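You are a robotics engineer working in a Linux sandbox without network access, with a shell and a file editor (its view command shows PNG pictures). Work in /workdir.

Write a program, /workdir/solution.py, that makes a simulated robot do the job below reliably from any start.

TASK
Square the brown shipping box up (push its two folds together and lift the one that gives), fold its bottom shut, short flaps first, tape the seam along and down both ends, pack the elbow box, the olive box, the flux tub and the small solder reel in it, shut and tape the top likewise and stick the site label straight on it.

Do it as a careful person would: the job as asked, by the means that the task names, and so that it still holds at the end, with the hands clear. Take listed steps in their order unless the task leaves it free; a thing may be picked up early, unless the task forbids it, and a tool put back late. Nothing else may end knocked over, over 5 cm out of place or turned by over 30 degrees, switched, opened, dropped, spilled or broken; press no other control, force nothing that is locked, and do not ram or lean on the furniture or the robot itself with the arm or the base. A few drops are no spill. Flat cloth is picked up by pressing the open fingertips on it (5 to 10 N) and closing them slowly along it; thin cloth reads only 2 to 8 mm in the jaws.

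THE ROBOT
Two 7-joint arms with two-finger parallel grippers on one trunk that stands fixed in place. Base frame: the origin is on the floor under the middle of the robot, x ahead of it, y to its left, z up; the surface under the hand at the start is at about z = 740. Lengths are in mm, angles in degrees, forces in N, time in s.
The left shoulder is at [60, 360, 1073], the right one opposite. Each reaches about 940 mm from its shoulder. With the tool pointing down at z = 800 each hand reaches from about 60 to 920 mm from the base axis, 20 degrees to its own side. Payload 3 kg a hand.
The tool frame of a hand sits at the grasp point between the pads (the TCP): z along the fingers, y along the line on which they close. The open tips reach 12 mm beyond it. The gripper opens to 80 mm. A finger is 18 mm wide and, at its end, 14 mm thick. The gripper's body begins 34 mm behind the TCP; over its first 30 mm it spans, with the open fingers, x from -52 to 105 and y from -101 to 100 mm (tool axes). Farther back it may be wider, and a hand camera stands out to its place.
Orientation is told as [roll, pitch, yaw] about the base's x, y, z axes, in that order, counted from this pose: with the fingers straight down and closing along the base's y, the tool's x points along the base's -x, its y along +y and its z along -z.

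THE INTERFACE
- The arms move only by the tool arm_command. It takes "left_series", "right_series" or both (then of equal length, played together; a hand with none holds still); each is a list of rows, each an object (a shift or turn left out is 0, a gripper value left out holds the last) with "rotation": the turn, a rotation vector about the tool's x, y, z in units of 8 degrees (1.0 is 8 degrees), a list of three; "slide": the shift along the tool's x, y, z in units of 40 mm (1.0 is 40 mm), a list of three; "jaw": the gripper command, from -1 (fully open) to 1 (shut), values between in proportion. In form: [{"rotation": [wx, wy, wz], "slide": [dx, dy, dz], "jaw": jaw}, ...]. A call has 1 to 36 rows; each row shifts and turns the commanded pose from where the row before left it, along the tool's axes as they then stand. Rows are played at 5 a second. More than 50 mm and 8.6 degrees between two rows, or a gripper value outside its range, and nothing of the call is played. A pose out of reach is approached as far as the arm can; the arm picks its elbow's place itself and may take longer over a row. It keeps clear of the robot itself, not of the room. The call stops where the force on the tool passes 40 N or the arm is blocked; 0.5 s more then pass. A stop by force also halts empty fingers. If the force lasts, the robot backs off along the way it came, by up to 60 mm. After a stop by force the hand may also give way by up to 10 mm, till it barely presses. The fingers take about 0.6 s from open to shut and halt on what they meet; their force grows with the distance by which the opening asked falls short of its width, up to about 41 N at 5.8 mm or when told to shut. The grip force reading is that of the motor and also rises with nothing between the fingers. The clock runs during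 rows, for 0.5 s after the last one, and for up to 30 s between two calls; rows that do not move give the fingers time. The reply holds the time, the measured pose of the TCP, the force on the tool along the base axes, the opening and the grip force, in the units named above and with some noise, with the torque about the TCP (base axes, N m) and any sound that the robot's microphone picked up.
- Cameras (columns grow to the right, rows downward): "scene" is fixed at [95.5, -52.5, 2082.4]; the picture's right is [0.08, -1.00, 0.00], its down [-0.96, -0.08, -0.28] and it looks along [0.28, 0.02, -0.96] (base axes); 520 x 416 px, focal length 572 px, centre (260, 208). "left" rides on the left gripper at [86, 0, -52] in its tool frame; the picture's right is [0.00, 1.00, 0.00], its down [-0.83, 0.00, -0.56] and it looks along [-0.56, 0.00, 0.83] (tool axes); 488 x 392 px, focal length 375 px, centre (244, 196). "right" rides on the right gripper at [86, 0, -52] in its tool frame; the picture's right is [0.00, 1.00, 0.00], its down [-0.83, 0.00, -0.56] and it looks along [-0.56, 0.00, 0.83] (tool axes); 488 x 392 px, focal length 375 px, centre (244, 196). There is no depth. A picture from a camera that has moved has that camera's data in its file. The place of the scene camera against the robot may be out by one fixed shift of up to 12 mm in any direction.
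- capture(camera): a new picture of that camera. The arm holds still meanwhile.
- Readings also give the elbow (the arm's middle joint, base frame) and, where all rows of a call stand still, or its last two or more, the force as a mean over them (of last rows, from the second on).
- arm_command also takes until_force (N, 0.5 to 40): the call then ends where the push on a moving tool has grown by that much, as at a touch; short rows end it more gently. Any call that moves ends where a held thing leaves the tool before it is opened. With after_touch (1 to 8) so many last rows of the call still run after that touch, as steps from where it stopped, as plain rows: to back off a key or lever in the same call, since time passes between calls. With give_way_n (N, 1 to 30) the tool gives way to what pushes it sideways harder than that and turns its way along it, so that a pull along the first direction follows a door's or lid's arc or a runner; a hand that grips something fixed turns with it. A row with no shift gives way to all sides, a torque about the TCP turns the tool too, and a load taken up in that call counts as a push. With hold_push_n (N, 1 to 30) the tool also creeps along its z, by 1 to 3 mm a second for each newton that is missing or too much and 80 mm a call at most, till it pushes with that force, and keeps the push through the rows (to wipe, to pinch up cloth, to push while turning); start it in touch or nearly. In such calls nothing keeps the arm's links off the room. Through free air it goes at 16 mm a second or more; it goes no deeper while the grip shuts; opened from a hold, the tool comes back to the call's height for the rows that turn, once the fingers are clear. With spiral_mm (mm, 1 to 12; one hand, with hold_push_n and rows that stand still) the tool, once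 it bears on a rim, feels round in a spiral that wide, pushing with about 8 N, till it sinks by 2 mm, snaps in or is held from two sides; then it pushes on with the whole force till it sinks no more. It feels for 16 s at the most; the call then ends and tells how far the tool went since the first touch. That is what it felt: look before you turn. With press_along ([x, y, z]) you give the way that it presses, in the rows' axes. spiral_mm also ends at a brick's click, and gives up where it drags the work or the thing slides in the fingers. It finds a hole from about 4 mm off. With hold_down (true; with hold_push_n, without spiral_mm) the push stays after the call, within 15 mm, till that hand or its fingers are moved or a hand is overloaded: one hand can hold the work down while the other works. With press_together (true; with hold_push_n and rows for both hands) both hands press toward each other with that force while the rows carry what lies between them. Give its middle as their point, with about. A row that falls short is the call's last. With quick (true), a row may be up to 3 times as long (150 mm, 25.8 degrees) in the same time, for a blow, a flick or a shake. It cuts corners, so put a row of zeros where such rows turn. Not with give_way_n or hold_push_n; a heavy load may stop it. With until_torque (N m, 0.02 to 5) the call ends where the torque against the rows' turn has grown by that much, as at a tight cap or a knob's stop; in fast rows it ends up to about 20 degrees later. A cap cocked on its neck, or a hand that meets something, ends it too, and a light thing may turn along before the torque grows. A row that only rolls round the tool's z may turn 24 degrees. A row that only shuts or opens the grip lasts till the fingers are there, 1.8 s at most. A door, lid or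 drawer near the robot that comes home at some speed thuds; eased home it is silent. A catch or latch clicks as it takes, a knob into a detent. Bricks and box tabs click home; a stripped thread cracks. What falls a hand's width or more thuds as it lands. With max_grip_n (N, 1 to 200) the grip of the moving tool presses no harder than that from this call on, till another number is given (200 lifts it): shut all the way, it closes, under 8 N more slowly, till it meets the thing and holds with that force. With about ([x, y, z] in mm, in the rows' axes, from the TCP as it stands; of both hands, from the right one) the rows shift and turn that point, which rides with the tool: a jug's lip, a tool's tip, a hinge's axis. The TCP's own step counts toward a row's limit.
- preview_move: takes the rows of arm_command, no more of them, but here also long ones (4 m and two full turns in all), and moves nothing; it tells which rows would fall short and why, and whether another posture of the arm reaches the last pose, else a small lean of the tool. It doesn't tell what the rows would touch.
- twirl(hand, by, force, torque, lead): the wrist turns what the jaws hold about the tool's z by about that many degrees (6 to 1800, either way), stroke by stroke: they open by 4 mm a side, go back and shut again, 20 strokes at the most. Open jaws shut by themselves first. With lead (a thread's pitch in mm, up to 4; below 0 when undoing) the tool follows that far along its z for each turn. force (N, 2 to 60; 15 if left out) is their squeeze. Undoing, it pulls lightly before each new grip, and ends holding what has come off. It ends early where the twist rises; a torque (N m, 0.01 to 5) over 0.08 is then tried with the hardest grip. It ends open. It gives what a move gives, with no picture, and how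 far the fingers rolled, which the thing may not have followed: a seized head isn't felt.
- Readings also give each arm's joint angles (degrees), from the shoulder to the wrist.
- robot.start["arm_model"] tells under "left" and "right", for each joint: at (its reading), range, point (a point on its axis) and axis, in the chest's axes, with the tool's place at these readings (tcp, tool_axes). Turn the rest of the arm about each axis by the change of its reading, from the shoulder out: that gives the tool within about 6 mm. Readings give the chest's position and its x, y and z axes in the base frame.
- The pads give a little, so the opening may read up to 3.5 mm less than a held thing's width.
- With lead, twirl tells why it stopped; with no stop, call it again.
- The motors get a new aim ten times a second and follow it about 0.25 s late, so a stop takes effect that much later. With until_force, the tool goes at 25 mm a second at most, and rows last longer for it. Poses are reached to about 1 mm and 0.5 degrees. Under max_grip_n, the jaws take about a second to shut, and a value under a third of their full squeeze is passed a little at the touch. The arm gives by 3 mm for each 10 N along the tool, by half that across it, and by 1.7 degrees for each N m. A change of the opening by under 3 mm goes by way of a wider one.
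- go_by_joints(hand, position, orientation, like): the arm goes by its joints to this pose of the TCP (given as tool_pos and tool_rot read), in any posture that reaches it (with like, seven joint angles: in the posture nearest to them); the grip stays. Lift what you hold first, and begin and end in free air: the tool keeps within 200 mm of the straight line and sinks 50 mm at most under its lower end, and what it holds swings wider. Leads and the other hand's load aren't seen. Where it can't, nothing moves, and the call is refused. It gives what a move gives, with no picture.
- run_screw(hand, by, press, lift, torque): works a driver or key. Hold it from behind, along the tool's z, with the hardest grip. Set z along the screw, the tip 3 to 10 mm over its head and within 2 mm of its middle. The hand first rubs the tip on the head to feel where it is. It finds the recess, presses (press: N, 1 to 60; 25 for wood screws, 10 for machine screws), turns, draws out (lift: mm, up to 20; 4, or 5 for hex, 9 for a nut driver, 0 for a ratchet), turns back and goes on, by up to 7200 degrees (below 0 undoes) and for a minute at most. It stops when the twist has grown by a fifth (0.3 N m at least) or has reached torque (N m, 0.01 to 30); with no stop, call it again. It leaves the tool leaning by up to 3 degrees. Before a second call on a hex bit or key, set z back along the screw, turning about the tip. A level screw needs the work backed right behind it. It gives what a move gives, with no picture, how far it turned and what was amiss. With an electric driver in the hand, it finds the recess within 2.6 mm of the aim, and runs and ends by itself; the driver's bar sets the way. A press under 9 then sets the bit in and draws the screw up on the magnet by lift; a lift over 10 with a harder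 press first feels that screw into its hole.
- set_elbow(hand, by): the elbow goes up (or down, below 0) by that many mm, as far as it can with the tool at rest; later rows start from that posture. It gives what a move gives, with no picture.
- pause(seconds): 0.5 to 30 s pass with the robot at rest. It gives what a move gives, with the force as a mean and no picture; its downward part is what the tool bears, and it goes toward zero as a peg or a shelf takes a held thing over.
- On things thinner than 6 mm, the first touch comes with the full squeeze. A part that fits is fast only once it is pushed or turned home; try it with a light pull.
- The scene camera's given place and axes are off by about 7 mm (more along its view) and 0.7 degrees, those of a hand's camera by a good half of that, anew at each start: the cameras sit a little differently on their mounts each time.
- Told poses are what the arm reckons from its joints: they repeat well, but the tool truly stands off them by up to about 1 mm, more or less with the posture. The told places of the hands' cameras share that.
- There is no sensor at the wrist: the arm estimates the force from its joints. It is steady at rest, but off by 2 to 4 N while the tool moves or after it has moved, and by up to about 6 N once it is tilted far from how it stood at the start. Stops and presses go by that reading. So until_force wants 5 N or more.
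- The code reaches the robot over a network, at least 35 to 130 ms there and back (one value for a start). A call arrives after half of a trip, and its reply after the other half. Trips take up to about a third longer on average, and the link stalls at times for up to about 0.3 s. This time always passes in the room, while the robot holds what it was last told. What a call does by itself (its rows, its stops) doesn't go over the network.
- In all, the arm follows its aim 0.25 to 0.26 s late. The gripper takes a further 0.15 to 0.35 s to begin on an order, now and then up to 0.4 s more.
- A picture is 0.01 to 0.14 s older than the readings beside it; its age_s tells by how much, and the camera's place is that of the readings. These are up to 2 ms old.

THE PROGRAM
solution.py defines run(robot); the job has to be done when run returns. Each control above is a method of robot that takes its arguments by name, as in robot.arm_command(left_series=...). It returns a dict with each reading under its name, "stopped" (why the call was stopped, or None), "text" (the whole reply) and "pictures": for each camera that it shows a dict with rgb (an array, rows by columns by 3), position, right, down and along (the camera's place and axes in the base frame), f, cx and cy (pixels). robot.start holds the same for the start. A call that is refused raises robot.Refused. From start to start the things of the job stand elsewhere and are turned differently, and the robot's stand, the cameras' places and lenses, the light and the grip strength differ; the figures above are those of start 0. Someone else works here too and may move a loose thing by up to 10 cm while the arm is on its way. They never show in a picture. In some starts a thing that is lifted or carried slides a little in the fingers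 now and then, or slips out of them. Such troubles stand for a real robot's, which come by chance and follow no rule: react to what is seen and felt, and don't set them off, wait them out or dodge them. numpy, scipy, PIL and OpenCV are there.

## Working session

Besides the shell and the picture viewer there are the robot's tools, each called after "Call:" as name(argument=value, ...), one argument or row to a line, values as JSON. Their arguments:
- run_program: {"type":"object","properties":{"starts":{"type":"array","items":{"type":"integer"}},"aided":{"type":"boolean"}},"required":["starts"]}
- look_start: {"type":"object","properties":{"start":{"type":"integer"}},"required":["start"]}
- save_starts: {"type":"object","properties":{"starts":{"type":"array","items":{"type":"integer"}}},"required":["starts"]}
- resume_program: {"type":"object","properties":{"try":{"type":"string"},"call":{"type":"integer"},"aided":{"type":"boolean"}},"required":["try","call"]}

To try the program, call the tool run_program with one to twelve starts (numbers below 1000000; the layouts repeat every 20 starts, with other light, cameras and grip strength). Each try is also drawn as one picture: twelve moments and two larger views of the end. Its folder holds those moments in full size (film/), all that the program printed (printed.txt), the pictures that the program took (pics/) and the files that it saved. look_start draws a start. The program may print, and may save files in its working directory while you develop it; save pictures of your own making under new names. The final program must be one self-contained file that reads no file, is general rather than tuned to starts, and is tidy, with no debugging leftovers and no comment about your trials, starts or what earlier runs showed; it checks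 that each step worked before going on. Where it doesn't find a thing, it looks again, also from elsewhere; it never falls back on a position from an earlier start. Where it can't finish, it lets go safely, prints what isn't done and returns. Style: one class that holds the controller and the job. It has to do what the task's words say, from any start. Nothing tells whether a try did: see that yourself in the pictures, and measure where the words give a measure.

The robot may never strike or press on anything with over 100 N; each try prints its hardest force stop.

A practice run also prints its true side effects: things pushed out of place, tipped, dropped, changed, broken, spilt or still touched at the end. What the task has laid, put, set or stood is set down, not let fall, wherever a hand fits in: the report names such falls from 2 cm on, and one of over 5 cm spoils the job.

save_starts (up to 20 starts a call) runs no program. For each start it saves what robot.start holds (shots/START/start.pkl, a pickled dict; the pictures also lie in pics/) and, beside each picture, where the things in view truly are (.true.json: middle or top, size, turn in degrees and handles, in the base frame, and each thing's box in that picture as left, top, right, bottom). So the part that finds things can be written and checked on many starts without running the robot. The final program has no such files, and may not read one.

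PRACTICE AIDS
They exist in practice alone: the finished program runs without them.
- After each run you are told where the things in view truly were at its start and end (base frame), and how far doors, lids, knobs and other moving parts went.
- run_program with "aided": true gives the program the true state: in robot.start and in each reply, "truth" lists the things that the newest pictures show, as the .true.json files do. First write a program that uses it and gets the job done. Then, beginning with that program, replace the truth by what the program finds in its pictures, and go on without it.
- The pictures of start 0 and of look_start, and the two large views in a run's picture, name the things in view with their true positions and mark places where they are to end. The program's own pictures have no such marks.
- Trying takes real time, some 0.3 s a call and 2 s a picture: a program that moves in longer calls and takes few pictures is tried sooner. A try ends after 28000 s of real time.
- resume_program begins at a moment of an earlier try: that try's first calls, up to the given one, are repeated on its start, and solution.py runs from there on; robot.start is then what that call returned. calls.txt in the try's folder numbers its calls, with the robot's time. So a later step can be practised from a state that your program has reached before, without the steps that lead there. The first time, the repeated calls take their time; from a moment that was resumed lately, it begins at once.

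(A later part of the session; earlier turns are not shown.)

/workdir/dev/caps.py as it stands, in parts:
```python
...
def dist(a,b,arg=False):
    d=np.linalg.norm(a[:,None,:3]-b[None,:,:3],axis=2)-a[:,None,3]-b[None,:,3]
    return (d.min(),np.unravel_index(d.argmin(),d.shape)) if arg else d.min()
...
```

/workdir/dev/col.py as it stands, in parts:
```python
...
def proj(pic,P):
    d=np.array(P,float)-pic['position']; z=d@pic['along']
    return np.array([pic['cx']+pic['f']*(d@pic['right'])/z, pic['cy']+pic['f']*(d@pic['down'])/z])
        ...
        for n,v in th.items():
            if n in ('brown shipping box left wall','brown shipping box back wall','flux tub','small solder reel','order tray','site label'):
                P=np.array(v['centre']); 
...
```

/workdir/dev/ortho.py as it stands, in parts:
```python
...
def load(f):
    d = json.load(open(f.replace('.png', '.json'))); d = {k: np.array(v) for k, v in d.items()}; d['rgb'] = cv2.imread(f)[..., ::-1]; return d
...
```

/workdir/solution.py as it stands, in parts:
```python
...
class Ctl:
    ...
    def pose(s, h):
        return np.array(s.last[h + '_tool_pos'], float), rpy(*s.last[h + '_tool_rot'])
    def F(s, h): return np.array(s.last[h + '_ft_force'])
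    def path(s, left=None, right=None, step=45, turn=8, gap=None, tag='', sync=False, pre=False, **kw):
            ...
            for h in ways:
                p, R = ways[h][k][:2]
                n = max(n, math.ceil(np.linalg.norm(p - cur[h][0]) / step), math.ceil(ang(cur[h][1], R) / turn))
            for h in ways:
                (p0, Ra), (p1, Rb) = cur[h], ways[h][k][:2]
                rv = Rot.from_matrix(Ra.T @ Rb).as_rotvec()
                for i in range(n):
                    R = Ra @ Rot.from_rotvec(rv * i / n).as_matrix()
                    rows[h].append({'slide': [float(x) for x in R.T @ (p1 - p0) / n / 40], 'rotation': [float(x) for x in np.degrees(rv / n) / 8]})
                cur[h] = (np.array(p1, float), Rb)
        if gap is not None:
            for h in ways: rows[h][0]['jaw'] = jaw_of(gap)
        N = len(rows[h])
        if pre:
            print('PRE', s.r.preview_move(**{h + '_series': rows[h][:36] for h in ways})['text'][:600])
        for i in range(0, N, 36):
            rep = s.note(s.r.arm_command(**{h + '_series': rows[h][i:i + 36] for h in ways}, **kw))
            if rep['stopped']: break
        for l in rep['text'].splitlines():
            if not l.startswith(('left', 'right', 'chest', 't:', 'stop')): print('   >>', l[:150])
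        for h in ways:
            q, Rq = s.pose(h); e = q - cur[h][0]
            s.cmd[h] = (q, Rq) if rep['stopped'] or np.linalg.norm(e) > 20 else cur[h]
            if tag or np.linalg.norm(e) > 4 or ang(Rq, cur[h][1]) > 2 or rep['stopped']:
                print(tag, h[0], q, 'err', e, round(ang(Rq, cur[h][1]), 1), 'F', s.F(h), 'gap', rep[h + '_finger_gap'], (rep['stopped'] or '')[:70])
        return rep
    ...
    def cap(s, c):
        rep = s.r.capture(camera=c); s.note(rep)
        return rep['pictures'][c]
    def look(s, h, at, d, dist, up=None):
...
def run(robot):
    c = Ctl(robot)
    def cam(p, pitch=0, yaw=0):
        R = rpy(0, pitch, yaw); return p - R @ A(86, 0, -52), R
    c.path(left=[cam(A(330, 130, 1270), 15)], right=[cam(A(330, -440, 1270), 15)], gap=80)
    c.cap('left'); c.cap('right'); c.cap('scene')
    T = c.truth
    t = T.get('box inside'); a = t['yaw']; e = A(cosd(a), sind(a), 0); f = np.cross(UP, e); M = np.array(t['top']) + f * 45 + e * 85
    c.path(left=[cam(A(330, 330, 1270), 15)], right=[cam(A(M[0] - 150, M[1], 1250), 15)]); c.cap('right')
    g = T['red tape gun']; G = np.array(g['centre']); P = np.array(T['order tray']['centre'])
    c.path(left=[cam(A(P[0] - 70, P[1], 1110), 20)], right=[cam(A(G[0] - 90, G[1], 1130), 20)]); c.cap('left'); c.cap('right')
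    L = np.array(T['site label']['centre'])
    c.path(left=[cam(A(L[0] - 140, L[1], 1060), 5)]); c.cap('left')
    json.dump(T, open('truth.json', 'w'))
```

```bash
cd /workdir
cat > dev/p1.py <<'EOF'
"""Sets up a shipping box, packs it, tapes it shut and labels it.

Lengths are in mm and angles in degrees. A pose is a pair (position, axes). A place on the table is
[x, y, yaw]. At the box, v points across it away from the robot and u along its seam to the right.
"""
import math

import cv2
import numpy as np
from scipy.optimize import minimize
from scipy.spatial.transform import Rotation

HANDS = ('left', 'right')
UP = np.array([0.0, 0.0, 1.0])
FINGERS_DOWN = np.diag([-1.0, 1.0, -1.0])
SHOULDER = {'left': (60, 360), 'right': (60, -360)}
HOME = {'left': (450, 300, 1150), 'right': (450, -500, 1150)}
CAMERA_IN_TOOL = (86, 0, -52)
TABLE = 740.0
SAFE_HEIGHT = 1120.0

LONG, SHORT, WALL, FLAP, CARD = 240.0, 170.0, 101.0, 86.0, 3.5
HALF_U, HALF_V = LONG / 2 + CARD, SHORT / 2 + CARD
RIM_INVERTED, RIM_UPRIGHT = TABLE + FLAP + WALL, TABLE + CARD + WALL

# The gun as it lies: x towards its nose, z up, from the middle of its outline.
GUN_LEVEL = 769.0
GUN_GRIP = (-127.0, -17.5, 0.0)
GUN_ROLLER = (141.0, -50.0, 0.0)
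ROLLER_RADIUS = 12.6
TAIL = 55.0

TRAY_FLOOR = 744.0
# name: length, width, height, colour of the top, place across the box, the item that it stands on
ITEMS = {
    'elbow box': (76, 48, 40, 'blue', 40, None),
    'olive box': (54, 40, 32, 'yellow', -32, None),
    'flux tub': (52, 52, 40, 'red', 38, 'elbow box'),
    'small solder reel': (52, 52, 30, 'green', -32, 'olive box'),
}
LABEL_LENGTH, LABEL_WIDTH, LABEL_LEVEL = 114.0, 76.0, 815.0


class Trouble(Exception):
    """A step did not go as it should."""


def vec(*values):
    return np.array(values, float)


def sind(angle):
    return math.sin(math.radians(angle))


def cosd(angle):
    return math.cos(math.radians(angle))


def wrap(angle, period=360):
    return (angle + period / 2) % period - period / 2


def turned(axis, angle):
    return Rotation.from_rotvec(np.asarray(axis, float) * math.radians(angle)).as_matrix()


def tool_axes(along, camera_side):
    """The axes of a tool whose fingers point one way while its camera stands out to another."""
    z = along / np.linalg.norm(along)
    x = camera_side - (camera_side @ z) * z
    x = x / np.linalg.norm(x)
    return np.column_stack([x, np.cross(z, x), z])


def touching(point, axes, spot):
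    """The pose that brings a spot of the tool to a point."""
    return point - axes @ vec(*spot), axes


def shifted(pose, shift):
    return pose[0] + shift, pose[1]


def box_frame(place, height):
    """The middle of a place at some height, with its directions u and v."""
    v = vec(cosd(place[2]), sind(place[2]), 0)
    return vec(place[0], place[1], height), np.cross(v, UP), v


def block(xs, ys, zs):
    return np.array([(x, y, z) for x in xs for y in ys for z in zs], float)


def drum(x, y, radius, zs):
    return np.array([(x + radius * cosd(a), y + radius * sind(a), z) for a in range(0, 360, 15) for z in zs])


def carton(quarters, bottom, top):
    """The squared box on the table as a shape.

    It has been rolled away from the robot by so many quarter turns from upright; bottom and top
    are the angles by which its (short, long) flaps are folded in.
    """
    plates = []
    for reach, span, order, kind in ((HALF_U, HALF_V, [1, 0, 2], 0), (HALF_V, HALF_U, [0, 1, 2], 1)):
        for side in (1, -1):
            plates.append(block([side * reach], [-span, span], [-WALL / 2, WALL / 2])[:, order])
            for end, angle in ((-1, bottom[kind]), (1, top[kind])):
                hinge = WALL / 2 + CARD * sind(angle)
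                edges = ((reach, hinge), (reach - FLAP * sind(angle), hinge + FLAP * cosd(angle)))
                plates.append(np.array([(side * a, b, end * z) for a, z in edges for b in (-span, span)])[:, order])
    plates = np.array(plates) @ turned((0, 1, 0), 90 * quarters).T
    return {'brown': list(plates + UP * (TABLE - plates[..., 2].min()))}


def item_top(name, level=TRAY_FLOOR):
    length, width, height, colour = ITEMS[name][:4]
    z = [level + height]
    if length == width:
        return {colour: [drum(0, 0, width / 2, z)]}
    ends = [-length / 2, length / 2]
    return {colour: [block(ends, [1, width / 2], z)], 'white': [block(ends, [-width / 2, 1], z)]}


def label_sheet(level):
    return {'white': [block([-LABEL_LENGTH / 2, LABEL_LENGTH / 2], [-LABEL_WIDTH / 2, LABEL_WIDTH / 2], [level])]}


# A shape names, for each colour, the convex pieces that show it.
FLAT_BOX = {'brown': [block([-136, 136], [-205, 205], [TABLE + 8])]}
LYING_GUN = {'red': [drum(33, 9, 38, [797]), block([-153, -24], [-28, -7], [754, 785])]}


class Packer:
    def __init__(self, robot):
        self.robot = robot
        self.readings = {}
        self.sounds = ''
        self.note(robot.start)
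        self.aim = {hand: self.pose(hand) for hand in HANDS}
        self.mount_error = {hand: np.zeros(3) for hand in HANDS}
        self.colour_cast = {hand: np.zeros(2) for hand in HANDS}
        self.box = None
        self.gun = None
        self.label = None
        self.items = {}
        self.lying_place = None
        self.work_place = None
        self.roller_in_tool = None
        self.gun_in_tool = None

    # ---------------------------------------------------------------- moving

    def note(self, reply):
        self.readings.update(reply)
        self.sounds += ' '.join(line for line in reply['text'].splitlines() if line.startswith('heard'))
        return reply

    def pose(self, hand):
        turn = Rotation.from_euler('xyz', self.readings[hand + '_tool_rot'], degrees=True).as_matrix()
        return vec(*self.readings[hand + '_tool_pos']), turn @ FINGERS_DOWN

    def force(self, hand):
        return vec(*self.readings[hand + '_ft_force'])

    def opening(self, hand):
        return self.readings[hand + '_finger_gap']

    def pause(self, seconds):
        self.note(self.robot.pause(seconds=seconds))

    def grip(self, hand, gap, squeeze=200):
        rows = [{'jaw': 1 - gap / 40}] + [{}] * 3
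        self.note(self.robot.arm_command(**{hand + '_series': rows}, max_grip_n=squeeze))

    def rows_through(self, ways, step, turn):
        """Rows that lead each hand from its commanded pose through its list of poses, in step."""
        rows = {hand: [] for hand in ways}
        at = {hand: self.aim[hand] for hand in ways}
        for k in range(max(map(len, ways.values()))):
            goals = {hand: way[min(k, len(way) - 1)] for hand, way in ways.items()}
            shifts = {hand: goals[hand][0] - at[hand][0] for hand in ways}
            turns = {hand: Rotation.from_matrix(at[hand][1].T @ goals[hand][1]).as_rotvec() for hand in ways}
            count = math.ceil(max([0.5] + [np.linalg.norm(shifts[hand]) / step for hand in ways]
                                  + [math.degrees(np.linalg.norm(turns[hand])) / turn for hand in ways]))
            for hand in ways:
                for i in range(count):
                    axes = at[hand][1] @ Rotation.from_rotvec(turns[hand] * i / count).as_matrix()
                    rows[hand].append({'slide': (axes.T @ shifts[hand] / count / 40).tolist(),
                                       'rotation': (np.degrees(turns[hand]) / count / 8).tolist()})
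            at = goals
        return rows

    def attempt(self, left=None, right=None, step=45, turn=8, gap=None, pressing=False, **options):
        """Moves through lists of poses and tells whether the hands got to the end.

        A hand that is pressing goes on from its commanded pose, a free one from its measured pose.
        """
        ways = {hand: way for hand, way in zip(HANDS, (left, right)) if way}
        if not pressing:
            self.aim.update({hand: self.pose(hand) for hand in ways})
        rows = self.rows_through(ways, step, turn)
        if gap is not None:
            for series in rows.values():
                series[0]['jaw'] = 1 - gap / 40
        for first in range(0, max(map(len, rows.values())), 36):
            part = {hand + '_series': series[first:first + 36] for hand, series in rows.items()}
            reply = self.note(self.robot.arm_command(**part, **options))
            if reply['stopped'] or 'out of reach' in reply['text']:
                self.aim.update({hand: self.pose(hand) for hand in ways})
                return False
        self.aim.update({hand: way[-1] for hand, way in ways.items()})
        return True

    def move(self, *ways, **options):
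        if not self.attempt(*ways, **options):
            raise Trouble(self.readings['stopped'] or 'a pose was out of reach')

    def move_both(self, pairs, **options):
        self.move([pair[0] for pair in pairs], [pair[1] for pair in pairs], **options)

    @staticmethod
    def tilt_and_yaw(hand, axes):
        """Splits an orientation, with the yaw counted within the range of that hand's wrist."""
        hinge = np.cross(-UP, axes[:, 2])
        size = np.linalg.norm(hinge)
        tilt = hinge / max(size, 1e-9) * math.atan2(size, -axes[2, 2])
        level = Rotation.from_rotvec(-tilt).as_matrix() @ axes @ FINGERS_DOWN
        middle = -75 if hand == 'left' else 75
        return np.append(tilt, middle + wrap(math.degrees(math.atan2(level[1, 0], level[0, 0])) - middle))

    def way_over(self, hand, goal, height):
        """Up to a height, across while the wrist turns the way that it can, and down to a pose."""
        start = self.pose(hand)
        ends = [np.concatenate([pose[0][:2], [max(pose[0][2], height)], self.tilt_and_yaw(hand, pose[1])])
                for pose in (start, goal)]
        return [(at[:3], Rotation.from_rotvec(at[3:6]).as_matrix() @ turned(UP, at[6]) @ FINGERS_DOWN)
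                for at in np.linspace(*ends, 7)] + [goal]

    def travel(self, left=None, right=None, height=SAFE_HEIGHT, gap=None):
        goals = {hand: goal for hand, goal in zip(HANDS, (left, right)) if goal}
        if self.attempt(**{hand: self.way_over(hand, goal, height) for hand, goal in goals.items()}, gap=gap):
            return
        if self.readings['stopped']:
            raise Trouble(self.readings['stopped'])
        for hand, goal in goals.items():
            way = self.way_over(hand, goal, height)
            if self.attempt(**{hand: way}):
                continue
            position, axes = way[-2]
            orientation = Rotation.from_matrix(axes @ FINGERS_DOWN).as_euler('xyz', degrees=True)
            try:
                self.note(self.robot.go_by_joints(hand=hand, position=position.tolist(),
                                                  orientation=orientation.tolist()))
            except self.robot.Refused as refusal:
                raise Trouble(f'the {hand} hand found no way: {refusal}') from refusal
            self.move(**{hand: [goal]})

    def go_home(self, *hands):
        self.travel(**{hand: (vec(*HOME[hand]), FINGERS_DOWN) for hand in hands or HANDS})

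    # ---------------------------------------------------------------- seeing

    def calibrate(self, hand, pictures):
        """Reads a camera's colour cast off the table and its mounting error off the open fingertips."""
        rgb = cv2.GaussianBlur(pictures[-1]['rgb'], (0, 0), 1.2) + 4.0
        red, blue = np.log(rgb[..., 0] / rgb[..., 1]), np.log(rgb[..., 2] / rgb[..., 1])
        table = (red < 0.08) & (blue > -0.42) & (red + blue < -0.2) & (rgb[..., 1] > 60)
        if table.mean() > 0.05:
            self.colour_cast[hand] = vec(np.median(red[table]) + 0.13, np.median(blue[table]) + 0.18)
        bright = np.max([cv2.GaussianBlur(picture['rgb'], (0, 0), 0.8).max(2) for picture in pictures], 0)[270:]
        pads = []
        for corner in (bright[:, :160], bright[:, :-161:-1]):
            dark = (corner < np.median(corner[75:95, 55:75]) + 18).astype(np.uint8)
            parts = cv2.connectedComponents(cv2.morphologyEx(dark, cv2.MORPH_OPEN, np.ones((3, 3))))[1]
            rows, columns = np.nonzero(parts == np.median(parts[75:95, 55:75]))
            if not len(rows) or rows.min() == 0 or columns.max() > 135:
                return
            pads.append((columns.max(), rows.min() + 270))
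        (left_reach, left_top), (right_reach, right_top) = pads
        if abs(left_top - right_top) < 7:
            focal, middle_x, middle_y = (pictures[-1][key] for key in ('f', 'cx', 'cy'))
            depth = focal * 80 / (2 * middle_x - left_reach - right_reach - 1)
            self.mount_error[hand] = vec((right_reach - left_reach) / 2 * depth / focal,
                                         32.2 - ((left_top + right_top) / 2 - middle_y) * depth / focal,
                                         101.7 - depth)

    def capture(self, hand):
        return self.robot.capture(camera=hand)['pictures'][hand]

    def develop(self, hand, picture):
        """A picture with its camera's corrected place and, for each colour, how surely each pixel has it."""
        axes = np.column_stack([picture[key] for key in ('right', 'down', 'along')])
        rgb = cv2.GaussianBlur(picture['rgb'], (0, 0), 0.8).astype(np.float32) + 4
        red = np.log(rgb[..., 0] / rgb[..., 1]) - self.colour_cast[hand][0]
        blue = np.log(rgb[..., 2] / rgb[..., 1]) - self.colour_cast[hand][1]
        value = rgb.max(2) / np.percentile(rgb.max(2), 99.5)

        def surely(*margins):
            return np.clip(np.min(margins, 0), -1, 1).astype(np.float32)

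        plain = 4 - np.hypot(red, blue) / 0.07
        colours = {
            'brown': surely((red - 0.06) / 0.08, (-0.27 - blue) / 0.07, (0.85 - red) / 0.1),
            'tape': surely((red - blue - 1.0) / 0.12, (-0.5 - blue) / 0.1),
            'table': surely((-0.02 - red) / 0.05, (-0.06 - blue) / 0.05, (red + 0.4) / 0.1),
            'red': surely((red - 0.4) / 0.2, (blue + 0.35) / 0.15),
            'blue': surely((blue - red - 0.4) / 0.2, blue / 0.05, (value - 0.55) / 0.1),
            'yellow': surely((-0.35 - blue) / 0.15, (0.14 - red) / 0.06, (value - 0.6) / 0.1),
            'green': surely((-0.36 - red) / 0.12, (0.05 - blue) / 0.1),
            'white': surely((value - 0.82) / 0.08, plain),
        }
        for name in ('blue', 'yellow', 'white'):
            colours[name] = cv2.morphologyEx(colours[name], cv2.MORPH_CLOSE, np.ones((7, 7)))
        return {'position': vec(*picture['position']) + axes @ self.mount_error[hand], 'axes': axes,
                'focal': picture['f'], 'middle': vec(picture['cx'], picture['cy']) - 0.5, 'colours': colours}

    def look(self, hand):
        return self.develop(hand, self.capture(hand))

    @staticmethod
    def viewpoint(hand, point, distance, slant=19):
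        """The pose from which a hand's camera sees a point from the side of that arm's shoulder."""
        azimuth = math.degrees(math.atan2(point[1] - SHOULDER[hand][1], point[0] - SHOULDER[hand][0]))
        axes = turned(UP, azimuth) @ turned((0, 1, 0), 15) @ FINGERS_DOWN
        sight = turned(UP, azimuth) @ vec(sind(slant), 0, -cosd(slant))
        return touching(point - sight * distance, axes, CAMERA_IN_TOOL)

    @staticmethod
    def pixels(view, points):
        seen = (points - view['position']) @ view['axes']
        return view['middle'] + view['focal'] * seen[..., :2] / np.maximum(seen[..., 2:], 1)

    @staticmethod
    def on_level(view, pixels, level):
        rays = np.column_stack([(pixels - view['middle']) / view['focal'], np.ones(len(pixels))]) @ view['axes'].T
        return view['position'] + rays * ((level - view['position'][2]) / np.minimum(rays[:, 2:], -0.05))

    def overlap(self, view, shape, origin, axes):
        """The sum of a picture's agreement with a shape over the shape's pixels, and their number."""
        total = count = 0
        for colour, pieces in shape.items():
            mask = np.zeros(view['colours'][colour].shape, np.uint8)
            for piece in pieces:
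                corners = np.clip(self.pixels(view, piece @ axes.T + origin), -4000, 4000)
                cv2.fillConvexPoly(mask, cv2.convexHull(np.round(corners * 16).astype(np.int32)), 1, shift=4)
            area = cv2.countNonZero(mask)
            total += cv2.mean(view['colours'][colour], mask)[0] * area
            count += area
        return total, count

    def agreement(self, view, shape, place):
        return self.overlap(view, shape, vec(place[0], place[1], 0), turned(UP, place[2]))

    @staticmethod
    def climb(gain, start, steps):
        for scale in (1.0, 0.4):
            simplex = np.vstack([start, start + np.diag(steps) * scale])
            start = minimize(lambda x: -gain(x), start, method='Nelder-Mead',
                             options={'initial_simplex': simplex, 'xatol': 0.1, 'fatol': 1e9, 'maxfev': 150}).x
        return start

    def fit(self, view, shape, guess):
        """The place near a guess where a shape agrees best with a picture, and how well (1 at best)."""
        place = self.climb(lambda p: self.agreement(view, shape, p)[0], vec(*guess), (8, 8, 5))
        total, count = self.agreement(view, shape, place)
        return place, total / max(count, 200)

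    def spot(self, view, shape, yaws, least=0.6):
        """Searches a whole picture for a shape, from the patches that have its first piece's colour and size."""
        colour, pieces = next(iter(shape.items()))
        single = colour != 'brown'
        corners = pieces[0] if single else np.vstack(pieces)
        size = cv2.contourArea(cv2.convexHull(corners[:, :2].astype(np.float32)))
        level, middle = corners[:, 2].max(), corners.mean(0)
        mask = cv2.morphologyEx((view['colours'][colour] > 0).astype(np.uint8), cv2.MORPH_OPEN, np.ones((3, 3)))
        best, quality = None, least
        for outline in cv2.findContours(mask, cv2.RETR_EXTERNAL, cv2.CHAIN_APPROX_SIMPLE)[0]:
            patch = cv2.convexHull(self.on_level(view, outline[:, 0], level)[:, :2].astype(np.float32))
            if not 0.45 < cv2.contourArea(patch) / size < (1.9 if single else 4):
                continue
            centre = vec(*cv2.minAreaRect(patch)[0], 0)
            guesses = [np.append((centre - turned(UP, yaw) @ middle)[:2], yaw) for yaw in yaws]
            place, match = self.fit(view, shape, max(guesses, key=lambda p: self.agreement(view, shape, p)[0]))
            if match > quality:
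                best, quality = place, match
        return best

    def find(self, name, hand, shape, guess, distance, yaws, slant=19):
        """Looks at where a thing is expected, and round about if it is not there, and returns its place."""
        level = max(piece[:, 2].max() for pieces in shape.values() for piece in pieces)
        wide = distance + 120
        places = [(0, 0, distance), (0, 0, wide), (-90, 0, wide), (90, 0, wide), (0, 130, wide), (0, -130, wide)]
        for dx, dy, away in places:
            target = vec(guess[0] + dx, guess[1] + dy, level)
            for _ in range(3):
                try:
                    self.travel(**{hand: self.viewpoint(hand, target, away, slant)}, gap=80)
                except Trouble:
                    if self.readings['stopped']:
                        raise
                place = self.spot(self.look(hand), shape, yaws)
                if place is None:
                    break
                if away == distance and math.dist(place[:2], target[:2]) < 0.12 * distance:
                    return place
                target, away = vec(place[0], place[1], level), distance
        raise Trouble(f'the {name} was not found')

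    def find_box(self, shape, hand='right'):
        self.box = self.find('box', hand, shape, self.box, 370, range(-30, 31, 10))
        return self.box

    def find_gun(self):
        self.gun = self.find('tape gun', 'right', LYING_GUN, self.gun, 420, range(-60, 61, 8))
        self.gun[2] = wrap(self.gun[2])

    def find_item(self, name):
        self.items[name] = self.find(name, 'left', item_top(name), self.items[name], 330, range(0, 360, 15), 6)
        return self.items[name]

    def survey(self):
        """Looks the table over, and chooses where to lay the squared box and where to work on it."""
        axes = turned((0, 1, 0), 15) @ FINGERS_DOWN
        sought = {'box': (FLAT_BOX, range(-40, 41, 10)), 'tape gun': (LYING_GUN, range(-60, 61, 8)),
                  'label': (label_sheet(LABEL_LEVEL), range(-40, 41, 10))}
        sought.update({name: (item_top(name), range(0, 360, 15)) for name in ITEMS})
        rounds = (((330, 150), (330, -470)), ((440, 260), (380, -230)), ((470, 40), (480, -480)),
                  ((330, 330), (520, -230)), ((380, 40), (400, -650)))
        pictures = {hand: [self.robot.start['pictures'][hand]] for hand in HANDS}
        found, edges = {}, []
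        for number, cameras in enumerate(rounds):
            self.travel(*(touching(vec(x, y, 1270), axes, CAMERA_IN_TOOL) for x, y in cameras), gap=80)
            for hand in HANDS:
                pictures[hand].append(self.capture(hand))
                self.calibrate(hand, pictures[hand])
                view = self.develop(hand, pictures[hand][-1])
                if number == 0:
                    rows = np.nonzero((view['colours']['table'][:, 120:-120] > 0).mean(1) > 0.3)[0]
                    edges += [self.on_level(view, np.array([[view['middle'][0], row]]), TABLE)[0, 0] for row in rows[:1]]
                for name, (shape, yaws) in sought.items():
                    if name not in found and (hand == 'right') == (name in ('box', 'tape gun')):
                        place = self.spot(view, shape, yaws)
                        if place is not None:
                            found[name] = place
            if number and len(found) == len(sought):
                break
        else:
            raise Trouble('not found: ' + ', '.join(name for name in sought if name not in found))
        self.box, self.gun, self.label = found['box'], found['tape gun'], found['label']
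        self.items = {name: found[name] for name in ITEMS}
        x = max([490.0] + [edge + 115 for edge in edges])
        beside = [place[1] - 65 for place in self.items.values()]
        beside += [corner[1] for corner in self.feeder_outline() if corner[0] < x + 180]
        y = float(np.clip(min(beside) - HALF_U - 35, -200, -160))
        self.work_place = vec(x, y, 0)
        self.lying_place = vec(x, np.clip(self.box[1], -240, -130), 0)

    def feeder_outline(self):
        corners = np.array([(a, b, 0) for a in np.linspace(-57, 86, 6) for b in (-60, 60)])
        return (corners @ turned(UP, self.label[2]).T)[:, :2] + self.label[:2]

EOF
cat > dev/p2.py <<'EOF'
    # ---------------------------------------------------------------- squaring and turning the box

    @staticmethod
    def on_folds(place, opened, lift, squeeze, leans, slope=None):
        """Both hands at the two folds of the tube.

        Its wall creases are opened by an angle, its lower crease is lifted off the table, and its lower
        long wall has a slope (by default the one that keeps the folds level).
        """
        middle, u, _ = box_frame(place, TABLE + 4 + lift)
        if slope is None:
            slope = math.degrees(math.atan2(SHORT * sind(opened), LONG + SHORT * cosd(opened)))
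        left = LONG * (-u * cosd(slope) + UP * sind(slope))
        right = SHORT * (u * cosd(opened - slope) + UP * sind(opened - slope))
        crease = middle - u * ((left + right) @ u) / 2
        inward = squeeze - 3 * sind(min(opened, 90))
        deep = np.interp(opened, (60, 120), (3, -6))
        return (touching(crease + left + u * inward, tool_axes(u * sind(leans[0]) - UP * cosd(leans[0]), -u),
                         (-9, 0, 9.5)),
                touching(crease + right - u * inward, tool_axes(-u * sind(leans[1]) - UP * cosd(leans[1]), u),
                         (-9, 0, deep)))

    def square_up(self):
        """Squeezes the flat box open between its folds, overbends its creases and lays it down square."""
        self.go_home('left')
        flat = self.box = self.find('box', 'right', FLAT_BOX, self.box, 480, range(-40, 41, 10))

        def held_flat(lift, squeeze):
            return self.on_folds(flat, 2, lift, squeeze, (0, -8), None if lift else 0)

        def opening(angle):
            place = flat + (self.lying_place - flat) * np.clip((angle - 25) / 55, 0, 1)
            leans = (max(np.interp(angle, (20, 80), (0, 22)), 1.05 * angle - 95),
                     np.interp(angle, (20, 60, 100), (-8, 8, 0)))
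            return self.on_folds(place, angle, np.interp(angle, (10, 45, 80, 100), (45, 25, 20, 2)),
                                 np.interp(angle, (60, 100), (4, 1)), leans)

        self.travel(*(shifted(pose, UP * 110) for pose in held_flat(0, -9)), gap=50)
        self.move_both([held_flat(0, -9)], step=25)
        self.move_both([held_flat(0, 1.5)], step=4, pressing=True)
        self.move_both([held_flat(45, 1.5), held_flat(45, 3), held_flat(45, 4)], step=10, pressing=True)
        self.move_both([opening(angle) for angle in np.arange(4, 131, 3)], pressing=True)
        self.pause(8)
        laying = ((130, 44, 41, 0), (120, 32, 43, -12), (112, 18, 38, -22), (105, 0, 28, -26), (95, 0, 22, -20),
                  (85, 0, 15, -10))
        self.move_both([self.on_folds(self.lying_place, angle, 1, 2, leans, slope)
                        for angle, slope, *leans in laying], step=10, pressing=True)
        apart = vec(0, 15, 6)
        self.move([shifted(self.aim['left'], apart), shifted(self.aim['left'], vec(0, 20, 200))],
                  [shifted(self.aim['right'], vec(0, -30, 6)), shifted(self.aim['right'], vec(0, -40, 60))],
                  step=15, pressing=True)
        self.box = self.lying_place
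        self.go_home('left')
        self.find_box(carton(1, (0, 0), (0, 0)))

    def quarter_turn(self, quarters, bottom, goal, spot, first, leans, gap):
        """Clamps the box by its end walls and rolls it a quarter turn away from the robot onto a new place.

        The fingers take hold at a spot (v, z) from the middle of the end walls. The cameras stand out
        towards the robot by the angle first at the start, and the tools lean out from the walls' normals.
        """
        start = self.box
        corners = np.vstack(carton(quarters, bottom, (0, 0))['brown'])
        corners -= UP * corners[:4, 2].mean()

        def clamp(angle, lift, half):
            share = np.clip((angle - 15) / 65, 0, 1)
            roll = turned((0, 1, 0), angle)
            middle, u, v = box_frame(start + (goal - start) * share, TABLE + lift - (corners @ roll.T)[:, 2].min())
            across, _, high = roll @ vec(spot[0], 0, spot[1])
            camera_side = UP * cosd(first - angle) - v * sind(first - angle)
            lean = np.interp(angle, (0, 90), leans)
            return [touching(middle + v * across + UP * high - side * u * half,
                             tool_axes(side * u * cosd(lean) - camera_side * sind(lean), camera_side), (-9, 0, 12))
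                    for side in (1, -1)]

        tight = HALF_U - 4
        self.travel(*clamp(0, 130, 150), gap=gap)
        self.move_both([clamp(0, 0, 150)], step=30)
        self.move_both([clamp(0, 0, HALF_U + 4)], step=10)
        self.move_both([clamp(0, 0, tight)], step=3, pressing=True)
        self.move_both([clamp(0, 20, tight)] + [clamp(angle, 20, tight) for angle in range(5, 91, 5)],
                       step=20, pressing=True)
        self.move_both([clamp(90, -1, tight)], step=5, pressing=True)
        self.pause(2)
        self.move_both([clamp(90, -1, HALF_U + 4)], step=3, pressing=True)
        self.move_both([clamp(90, 0, 150), clamp(90, 130, 160)], step=25)
        self.box = goal
        self.go_home()
        self.find_box(carton(quarters + 1, bottom, (0, 0)))

    def turn_bottom_up(self):
        self.quarter_turn(1, (0, 0), self.work_place, (15, 50), 45, (28, 28), 50)

    def turn_upright(self):
        self.find_box(carton(2, (90, 90), (0, 0)))
        self.quarter_turn(2, (90, 90), self.lying_place, (-50, 15), 45, (28, 28), 50)
        self.quarter_turn(3, (90, 90), self.work_place, (-38, 60), 90, (10, 28), 36)

    # ---------------------------------------------------------------- flaps

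    def on_short_flaps(self, rim, angle, lift=0):
        """Both open hands with their inner fingers on the outside of the short flaps."""
        middle, u, v = box_frame(self.box, rim - 4)
        radius = np.interp(angle, (0, 15, 90, 105), (75, 72, 36, 34))
        inward = radius * sind(angle) - CARD * cosd(angle) - np.interp(angle, (80, 100), (52, 42))
        height = radius * cosd(angle) + CARD * sind(angle) + 12 + lift
        return [(middle - side * u * (LONG / 2 - inward) + UP * height, tool_axes(-UP, -v)) for side in (1, -1)]

    def on_long_flaps(self, rim, angle, lift=0, inside=False):
        """Both shut hands on the long flaps, the left one on the far flap."""
        middle, u, v = box_frame(self.box, rim)
        radius = np.interp(angle, (0, 90), (72, 60))
        inward = radius * sind(angle) + (12 if inside else -12 - CARD * cosd(angle))
        height = radius * cosd(angle) + (0 if inside else CARD * sind(angle)) + lift
        return [touching(middle + side * (v * (SHORT / 2 - inward) - u * (45 + lift / 2)) + UP * height,
                         tool_axes(side * u * sind(20) - UP * cosd(20), -side * u), (9, 0, 12)) for side in (1, -1)]

    def fold_flaps(self, rim, long_flaps_at):
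        """Overbends the short flaps so that they stay down, then folds the long ones over them."""
        for overbend in (156, 162, 166):
            self.travel(*self.on_short_flaps(rim, -15, 50), gap=80)
            self.move_both([self.on_short_flaps(rim, -15)], step=25)
            self.move_both([self.on_short_flaps(rim, angle) for angle in [*range(0, 150, 15), overbend]],
                           step=15, pressing=True)
            self.pause(10)
            self.move_both([self.on_short_flaps(rim, 125), self.on_short_flaps(rim, 90, 10),
                            self.on_short_flaps(rim, 90, 130)], step=25, pressing=True)
            first = long_flaps_at - 14
            self.travel(*self.on_long_flaps(rim, first, 50), gap=0)
            self.move_both([self.on_long_flaps(rim, angle) for angle in np.arange(first, 1, 7)], step=20)
            if self.attempt(*zip(*(self.on_long_flaps(rim, angle) for angle in (10, 20, 30, 40))),
                            pressing=True, until_force=15):
                break
            self.move_both([self.on_long_flaps(rim, first), self.on_long_flaps(rim, first, 60)], step=20)
        else:
            raise Trouble('the long flaps catch on the short ones')
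        self.move_both([self.on_long_flaps(rim, angle) for angle in (50, 60, 75, 88, 93)], step=15, pressing=True)
        self.pause(10)
        self.move_both([self.on_long_flaps(rim, 60), self.on_long_flaps(rim, 30), self.on_long_flaps(rim, 20, 60)],
                       step=20, pressing=True)
        self.go_home()

    def fold_bottom(self):
        self.fold_flaps(RIM_INVERTED, 0)
        self.find_box(carton(2, (88, 52), (0, 0)))

EOF
cat > dev/p9.py <<'EOF'
    # ---------------------------------------------------------------- the job

    def steps(self):
        return [('find the things', self.survey), ('square the box up', self.square_up),
                ('turn its bottom up', self.turn_bottom_up), ('fold its bottom shut', self.fold_bottom)]

    def work(self):
        steps = self.steps()
        for number, (_, step) in enumerate(steps):
            try:
                step()
            except (Trouble, self.robot.Refused) as trouble:
                print(f'Stopped: {trouble}. Not done:', ', '.join(name for name, _ in steps[number:]))
                return


def run(robot):
    Packer(robot).work()
EOF
cat > dev/harness.py <<'EOF'

# ======== development harness ========
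import pickle, base64, sys, traceback
np.set_printoptions(suppress=True, precision=1, linewidth=200)
class Counted:
    def __init__(s, r): s.r = r; s.n = 0; s.start = r.start; s.Refused = r.Refused
    def __getattr__(s, k):
        def f(**kw):
            s.n += 1; return getattr(s.r, k)(**kw)
        return f
class Dev(Packer):
    truth = {}
    def where(s): return [f'{f.name}:{f.lineno}' for f in traceback.extract_stack() if f.name not in ('where', 'attempt', 'move', 'move_both', 'note', 'log')][-1]
    def log(s, *a): print(f'[{s.robot.n} {s.where()}]', *a)
    def note(s, reply):
        super().note(reply)
        for l in reply['text'].splitlines():
            if l.startswith('heard') or 'leant' in l or 'out of reach' in l: s.log(l[:260])
        if reply.get('stopped'): s.log('STOP', reply['stopped'][:110], s.pose('left')[0], s.pose('right')[0])
        for h in HANDS:
            q = np.array(reply.get(h + '_joint angles', [0, 0, 0, 90, 0, 90, 0]))
            m = np.minimum(q - vec(-164, -99, -164, 6, -164, -33, -209), vec(164, 99, 164, 174, 164, 179, 119) - q).min()
            if m < 8 and np.abs(q - getattr(s, 'q' + h, 0)).max() > 8: s.log('LIMIT', h, q); setattr(s, 'q' + h, q)
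        return reply
    def attempt(s, *a, **k):
        r = super().attempt(*a, **k)
        if k.get('pressing') and VERBOSE: s.log('F', s.force('left'), s.force('right'), s.opening('left'), s.opening('right'))
        return r
    def capture(s, hand):
        r = s.robot.capture(camera=hand); s.truth = {t['name'].replace('brown shipping ', ''): t for t in r.get('truth') or []}
        return r['pictures'][hand]
    def find(s, name, *a, **k):
        p = super().find(name, *a, **k); T = s.truth
        ang = ' '.join(''.join(w[0] for w in k.split()[1:]) + '=%.0f' % v['now'] for k, v in sorted(T.items()) if 'now' in v and abs(v['now']) > 0.6) if name == 'box' else ''
        t = T.get('box inside' if name == 'box' else name, {})
        print(f'[{s.robot.n}] found', name, p, 'true', t.get('top', t.get('centre')), t.get('yaw'), ang); return p
    def work(s):
        steps = s.steps(); first = 0
        if STATE:
            first, s.robot.n, state = pickle.loads(base64.b64decode(STATE)); s.__dict__.update(state)
        for i, (name, step) in list(enumerate(steps + [('end', None)]))[first:]:
            state = {k: v for k, v in s.__dict__.items() if k not in ('robot', 'readings', 'truth')}
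            pickle.dump((i, s.robot.n, state), open(f'state{i}.pkl', 'wb'))
            if step is None or i > LAST: break
            print(f'== {i} {name} (call {s.robot.n})')
            try: step()
            except (Trouble, s.robot.Refused) as e:
                print('TROUBLE', e, [f'{f.name}:{f.lineno}' for f in traceback.extract_tb(e.__traceback__)][1:-1]); return
            if i == 0: print('box', s.box, 'gun', s.gun, 'label', s.label, 'work', s.work_place, s.lying_place, 'mount', *s.mount_error.values())
def run(robot):
    Dev(Counted(robot)).work()
EOF
cat > b.sh <<'EOF'
#!/bin/bash
# ./b.sh final | ./b.sh [LAST] [run_dir_prefix stage]   (V=1 for forces)
cd /workdir; cat dev/p[1-9].py > solution.py
[ "$1" = final ] && exit
S=None
if [ -n "$2" ]; then f=$(ls runs/$2*/state$3.pkl runs/$2*/*/state$3.pkl 2>/dev/null | head -1); S="'$(base64 -w0 $f)'"; python3 -c "import pickle;print('$f call',pickle.load(open('$f','rb'))[1])"; fi
{ echo "LAST=${1:-99}; VERBOSE=${V:-0}; STATE=$S"; cat dev/harness.py; [ -n "$X" ] && cat $X; } >> solution.py
python3 -m py_compile solution.py
EOF
chmod +x b.sh; V=1 ./b.sh
```

```text
(no output)
```

Call:
run_program(
  starts=[0],
  aided=true,
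)

```text
start 0: the program ran to its end; ended at 152 s after 55 calls; force stops 0; side effects: none; picture: runs/036_start0/film.png
truly, at the start (base frame, mm): elbow box middle [354.0, 299.0, 764.0], turned 6.0 degrees; brown shipping box inside top [384.0, -153.0, 828.0], turned -73.0 degrees; olive box middle [461.0, 220.0, 760.0], turned 6.0 degrees; flux tub middle [454.0, 310.0, 764.0], turned 6.0 degrees; small solder reel middle [359.0, 209.0, 759.0], turned 6.0 degrees; site label middle [590.0, 61.0, 815.0], turned -108.0 degrees; brown shipping box front top flap middle [517.0, -112.0, 742.0], turned to 0.0 degrees (shut 90.0, open 0.0); brown shipping box left top flap middle [503.0, -80.0, 749.0], turned to 0.0 degrees (shut 90.0, open 0.0); brown shipping box back top flap middle [567.0, -275.0, 752.0], turned to 0.0 degrees (shut 90.0, open 0.0); brown shipping box left wall middle [417.0, -106.0, 749.0], turned to 2.0 degrees (shut 90.0, open 0.0); label feeder middle [615.0, 53.0, 777.0], turned -108.0 degrees; brown shipping box back wall middle [477.0, -302.0, 752.0], turned to 178.0 degrees (shut 90.0, open 0.0); order tray middle [404.0, 259.0, 746.0], turned 6.0 degrees; shipping box leaflet middle [854.0, -196.0, 873.0], turned -93.0 degrees; brown shipping box left bottom flap middle [331.0, -133.0, 749.0], turned to 0.0 degrees (shut 90.0, open 0.0); brown shipping box front bottom flap middle [337.0, -167.0, 742.0], turned to 0.0 degrees (shut 90.0, open 0.0)
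truly, at the end (base frame, mm): brown shipping box middle [409.0, -180.0, 876.0], turned -86.0 degrees; elbow box middle [354.0, 299.0, 764.0], turned 6.0 degrees; brown shipping box inside top [495.0, -174.0, 921.0], turned -86.0 degrees; olive box middle [461.0, 220.0, 760.0], turned 6.0 degrees; flux tub middle [454.0, 310.0, 764.0], turned 6.0 degrees; small solder reel middle [359.0, 209.0, 759.0], turned 6.0 degrees; site label middle [590.0, 61.0, 815.0], turned -108.0 degrees; brown shipping box front bottom flap middle [443.0, -177.0, 953.0], turned to 52.4 degrees (shut 90.0, open 0.0); brown shipping box back bottom flap middle [548.0, -177.0, 954.0], turned to 52.2 degrees (shut 90.0, open 0.0); brown shipping box right bottom flap middle [502.0, -256.0, 922.0], turned to 92.0 degrees (shut 90.0, open 0.0); brown shipping box left bottom flap middle [489.0, -99.0, 922.0], turned to 91.0 degrees (shut 90.0, open 0.0); brown shipping box right wall middle [503.0, -299.0, 876.0], turned to 87.7 degrees (shut 90.0, open 0.0); brown shipping box back wall middle [582.0, -175.0, 876.0], turned to 92.3 degrees (shut 90.0, open 0.0); brown shipping box left wall middle [488.0, -56.0, 876.0], turned to 87.7 degrees (shut 90.0, open 0.0); order tray middle [404.0, 259.0, 746.0], turned 6.0 degrees
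truly, parts that move: brown shipping box front top flap turns from 90 (shut) to 0 (open) degrees: 0 at the start, 0 to 0.8 on the way, 0.8 at the end; brown shipping box left top flap turns from 90 (shut) to 0 (open) degrees: 0 at the start, 0 to 0 on the way, 0 at the end; brown shipping box back top flap turns from 90 (shut) to 0 (open) degrees: 0 at the start, 0 to 0.9 on the way, 0.3 at the end; brown shipping box left wall turns from 90 (shut) to 0 (open) degrees: 2 at the start, 2 to 130.5 on the way, 87.7 at the end; brown shipping box back wall turns from 90 (shut) to 0 (open) degrees: 178 at the start, 49.5 to 178 on the way, 92.3 at the end; brown shipping box left bottom flap turns from 90 (shut) to 0 (open) degrees: 0 at the start, 0 to 150 on the way, 91 at the end; brown shipping box front bottom flap turns from 90 (shut) to 0 (open) degrees: 0 at the start, 0 to 89.1 on the way, 52.4 at the end; brown shipping box back bottom flap turns from 90 (shut) to 0 (open) degrees: 0 at the start, 0 to 88.8 on the way, 52.2 at the end
== 0 find the things (call 0)
box [ 453.7 -216.2   16.8] gun [ 526.9 -548.3   -9.6] label [592.7  61.3 -18.2] work [ 490.  -181.1    0. ] [ 490.  -216.2    0. ] mount [-0.6  0.8 -4.4] [-1.2 -2.1  2.3]
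== 1 square the box up (call 6)
[9] found box [ 452.8 -218.    16.9] true [384.0, -153.0, 828.0] -73.0 bw=178 lw=2
[12 square_up:503] F [-1.5  2.9  0.2] [ 1.5 -2.1  1.3] 50.0 50.0
[13 square_up:504] F [-3.   9.  -1.2] [  4.  -10.4  -2.1] 50.0 50.0
[15 square_up:505] F [0.8 8.7 3.9] [ 0.9 -2.1  4.2] 50.0 50.0
[17 square_up:509] F [ 1.3 -3.9  4. ] [0.6 1.6 4.8] 50.0 50.0
[18 square_up:512] F [ 1.8 -0.3 -1.4] [ 1.1 -0.4 -0.7] 50.0 50.0
[23] found box [ 490.1 -317.4    0.2] true None None bw=98 lw=82 rw=82
== 2 turn its bottom up (call 23)
[27 quarter_turn:544] F [-2.9 27.1  6.3] [  2.4 -24.5  -1.7] 49.9 50.2
[28 quarter_turn:545] F [ 1.4 22.4 -3.1] [ -0.1 -22.4  -2.3] 49.9 50.0
[29 quarter_turn:547] F [-7.  26.  18.8] [  0.7 -25.7  -0.3] 49.9 50.0
[31 quarter_turn:549] F [-0.3  9.4 15.4] [ 1.1 -9.6 -1. ] 49.9 50.0
[33 travel:243] left hand out of reach, approached as far as the arm can: row 5 (row 5: joint 7 at its end (1 is at the shoulder); short by 6.0 mm and 4.0 degrees)
[33 travel:243] LIMIT left [ 22.6  10.6  -3.4 111.2  72.4  80.7 118.8]
[34 travel:249] left hand out of reach, approached as far as the arm can: row 2 (row 2: joint 7 at its end (1 is at the shoulder); short by 8.0 mm and 6.0 degrees)
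[34 travel:249] LIMIT left [ 32.5  11.  -14.3 111.1  74.   82.6 118.6]
[37 travel:249] right hand out of reach, approached as far as the arm can: row 8 (row 8: joint 7 at its end (1 is at the shoulder); short by 6.0 mm and 7.0 degrees)
[37 travel:249] LIMIT right [  37.6   91.7 -122.6  104.9   93.5  174.7  118.8]
[41] found box [ 496.5 -177.9    0.2] true [494.0, -181.0, 921.0] -90.0 bw=91 fbf=2 lw=89 rw=89
== 3 fold its bottom shut (call 41)
[44 fold_flaps:587] F [ 0.5 -6.6  3.6] [0.  3.4 3.6] 79.9 79.9
[46 fold_flaps:590] F [-1.2  1.  -0.1] [ 0.1 -0.2 -0.4] 79.9 79.9
[49 fold_flaps:595] F [ 2.1 -1.2  6.5] [-1.3  1.1  6.4] 0.0 0.0
[50 fold_flaps:601] F [-3.7 -1.6  5.5] [ 3.3 -0.1  4.2] 0.0 0.0
[52 fold_flaps:603] F [ 0.  -0.4 -0.6] [0.8 0.  0.5] 0.0 0.0
[55] found box [ 496.1 -172.7    3. ] true [495.0, -174.0, 921.0] -86.0 bbf=52 bw=92 fbf=52 lbf=91 lw=88 rbf=92 rw=88
```

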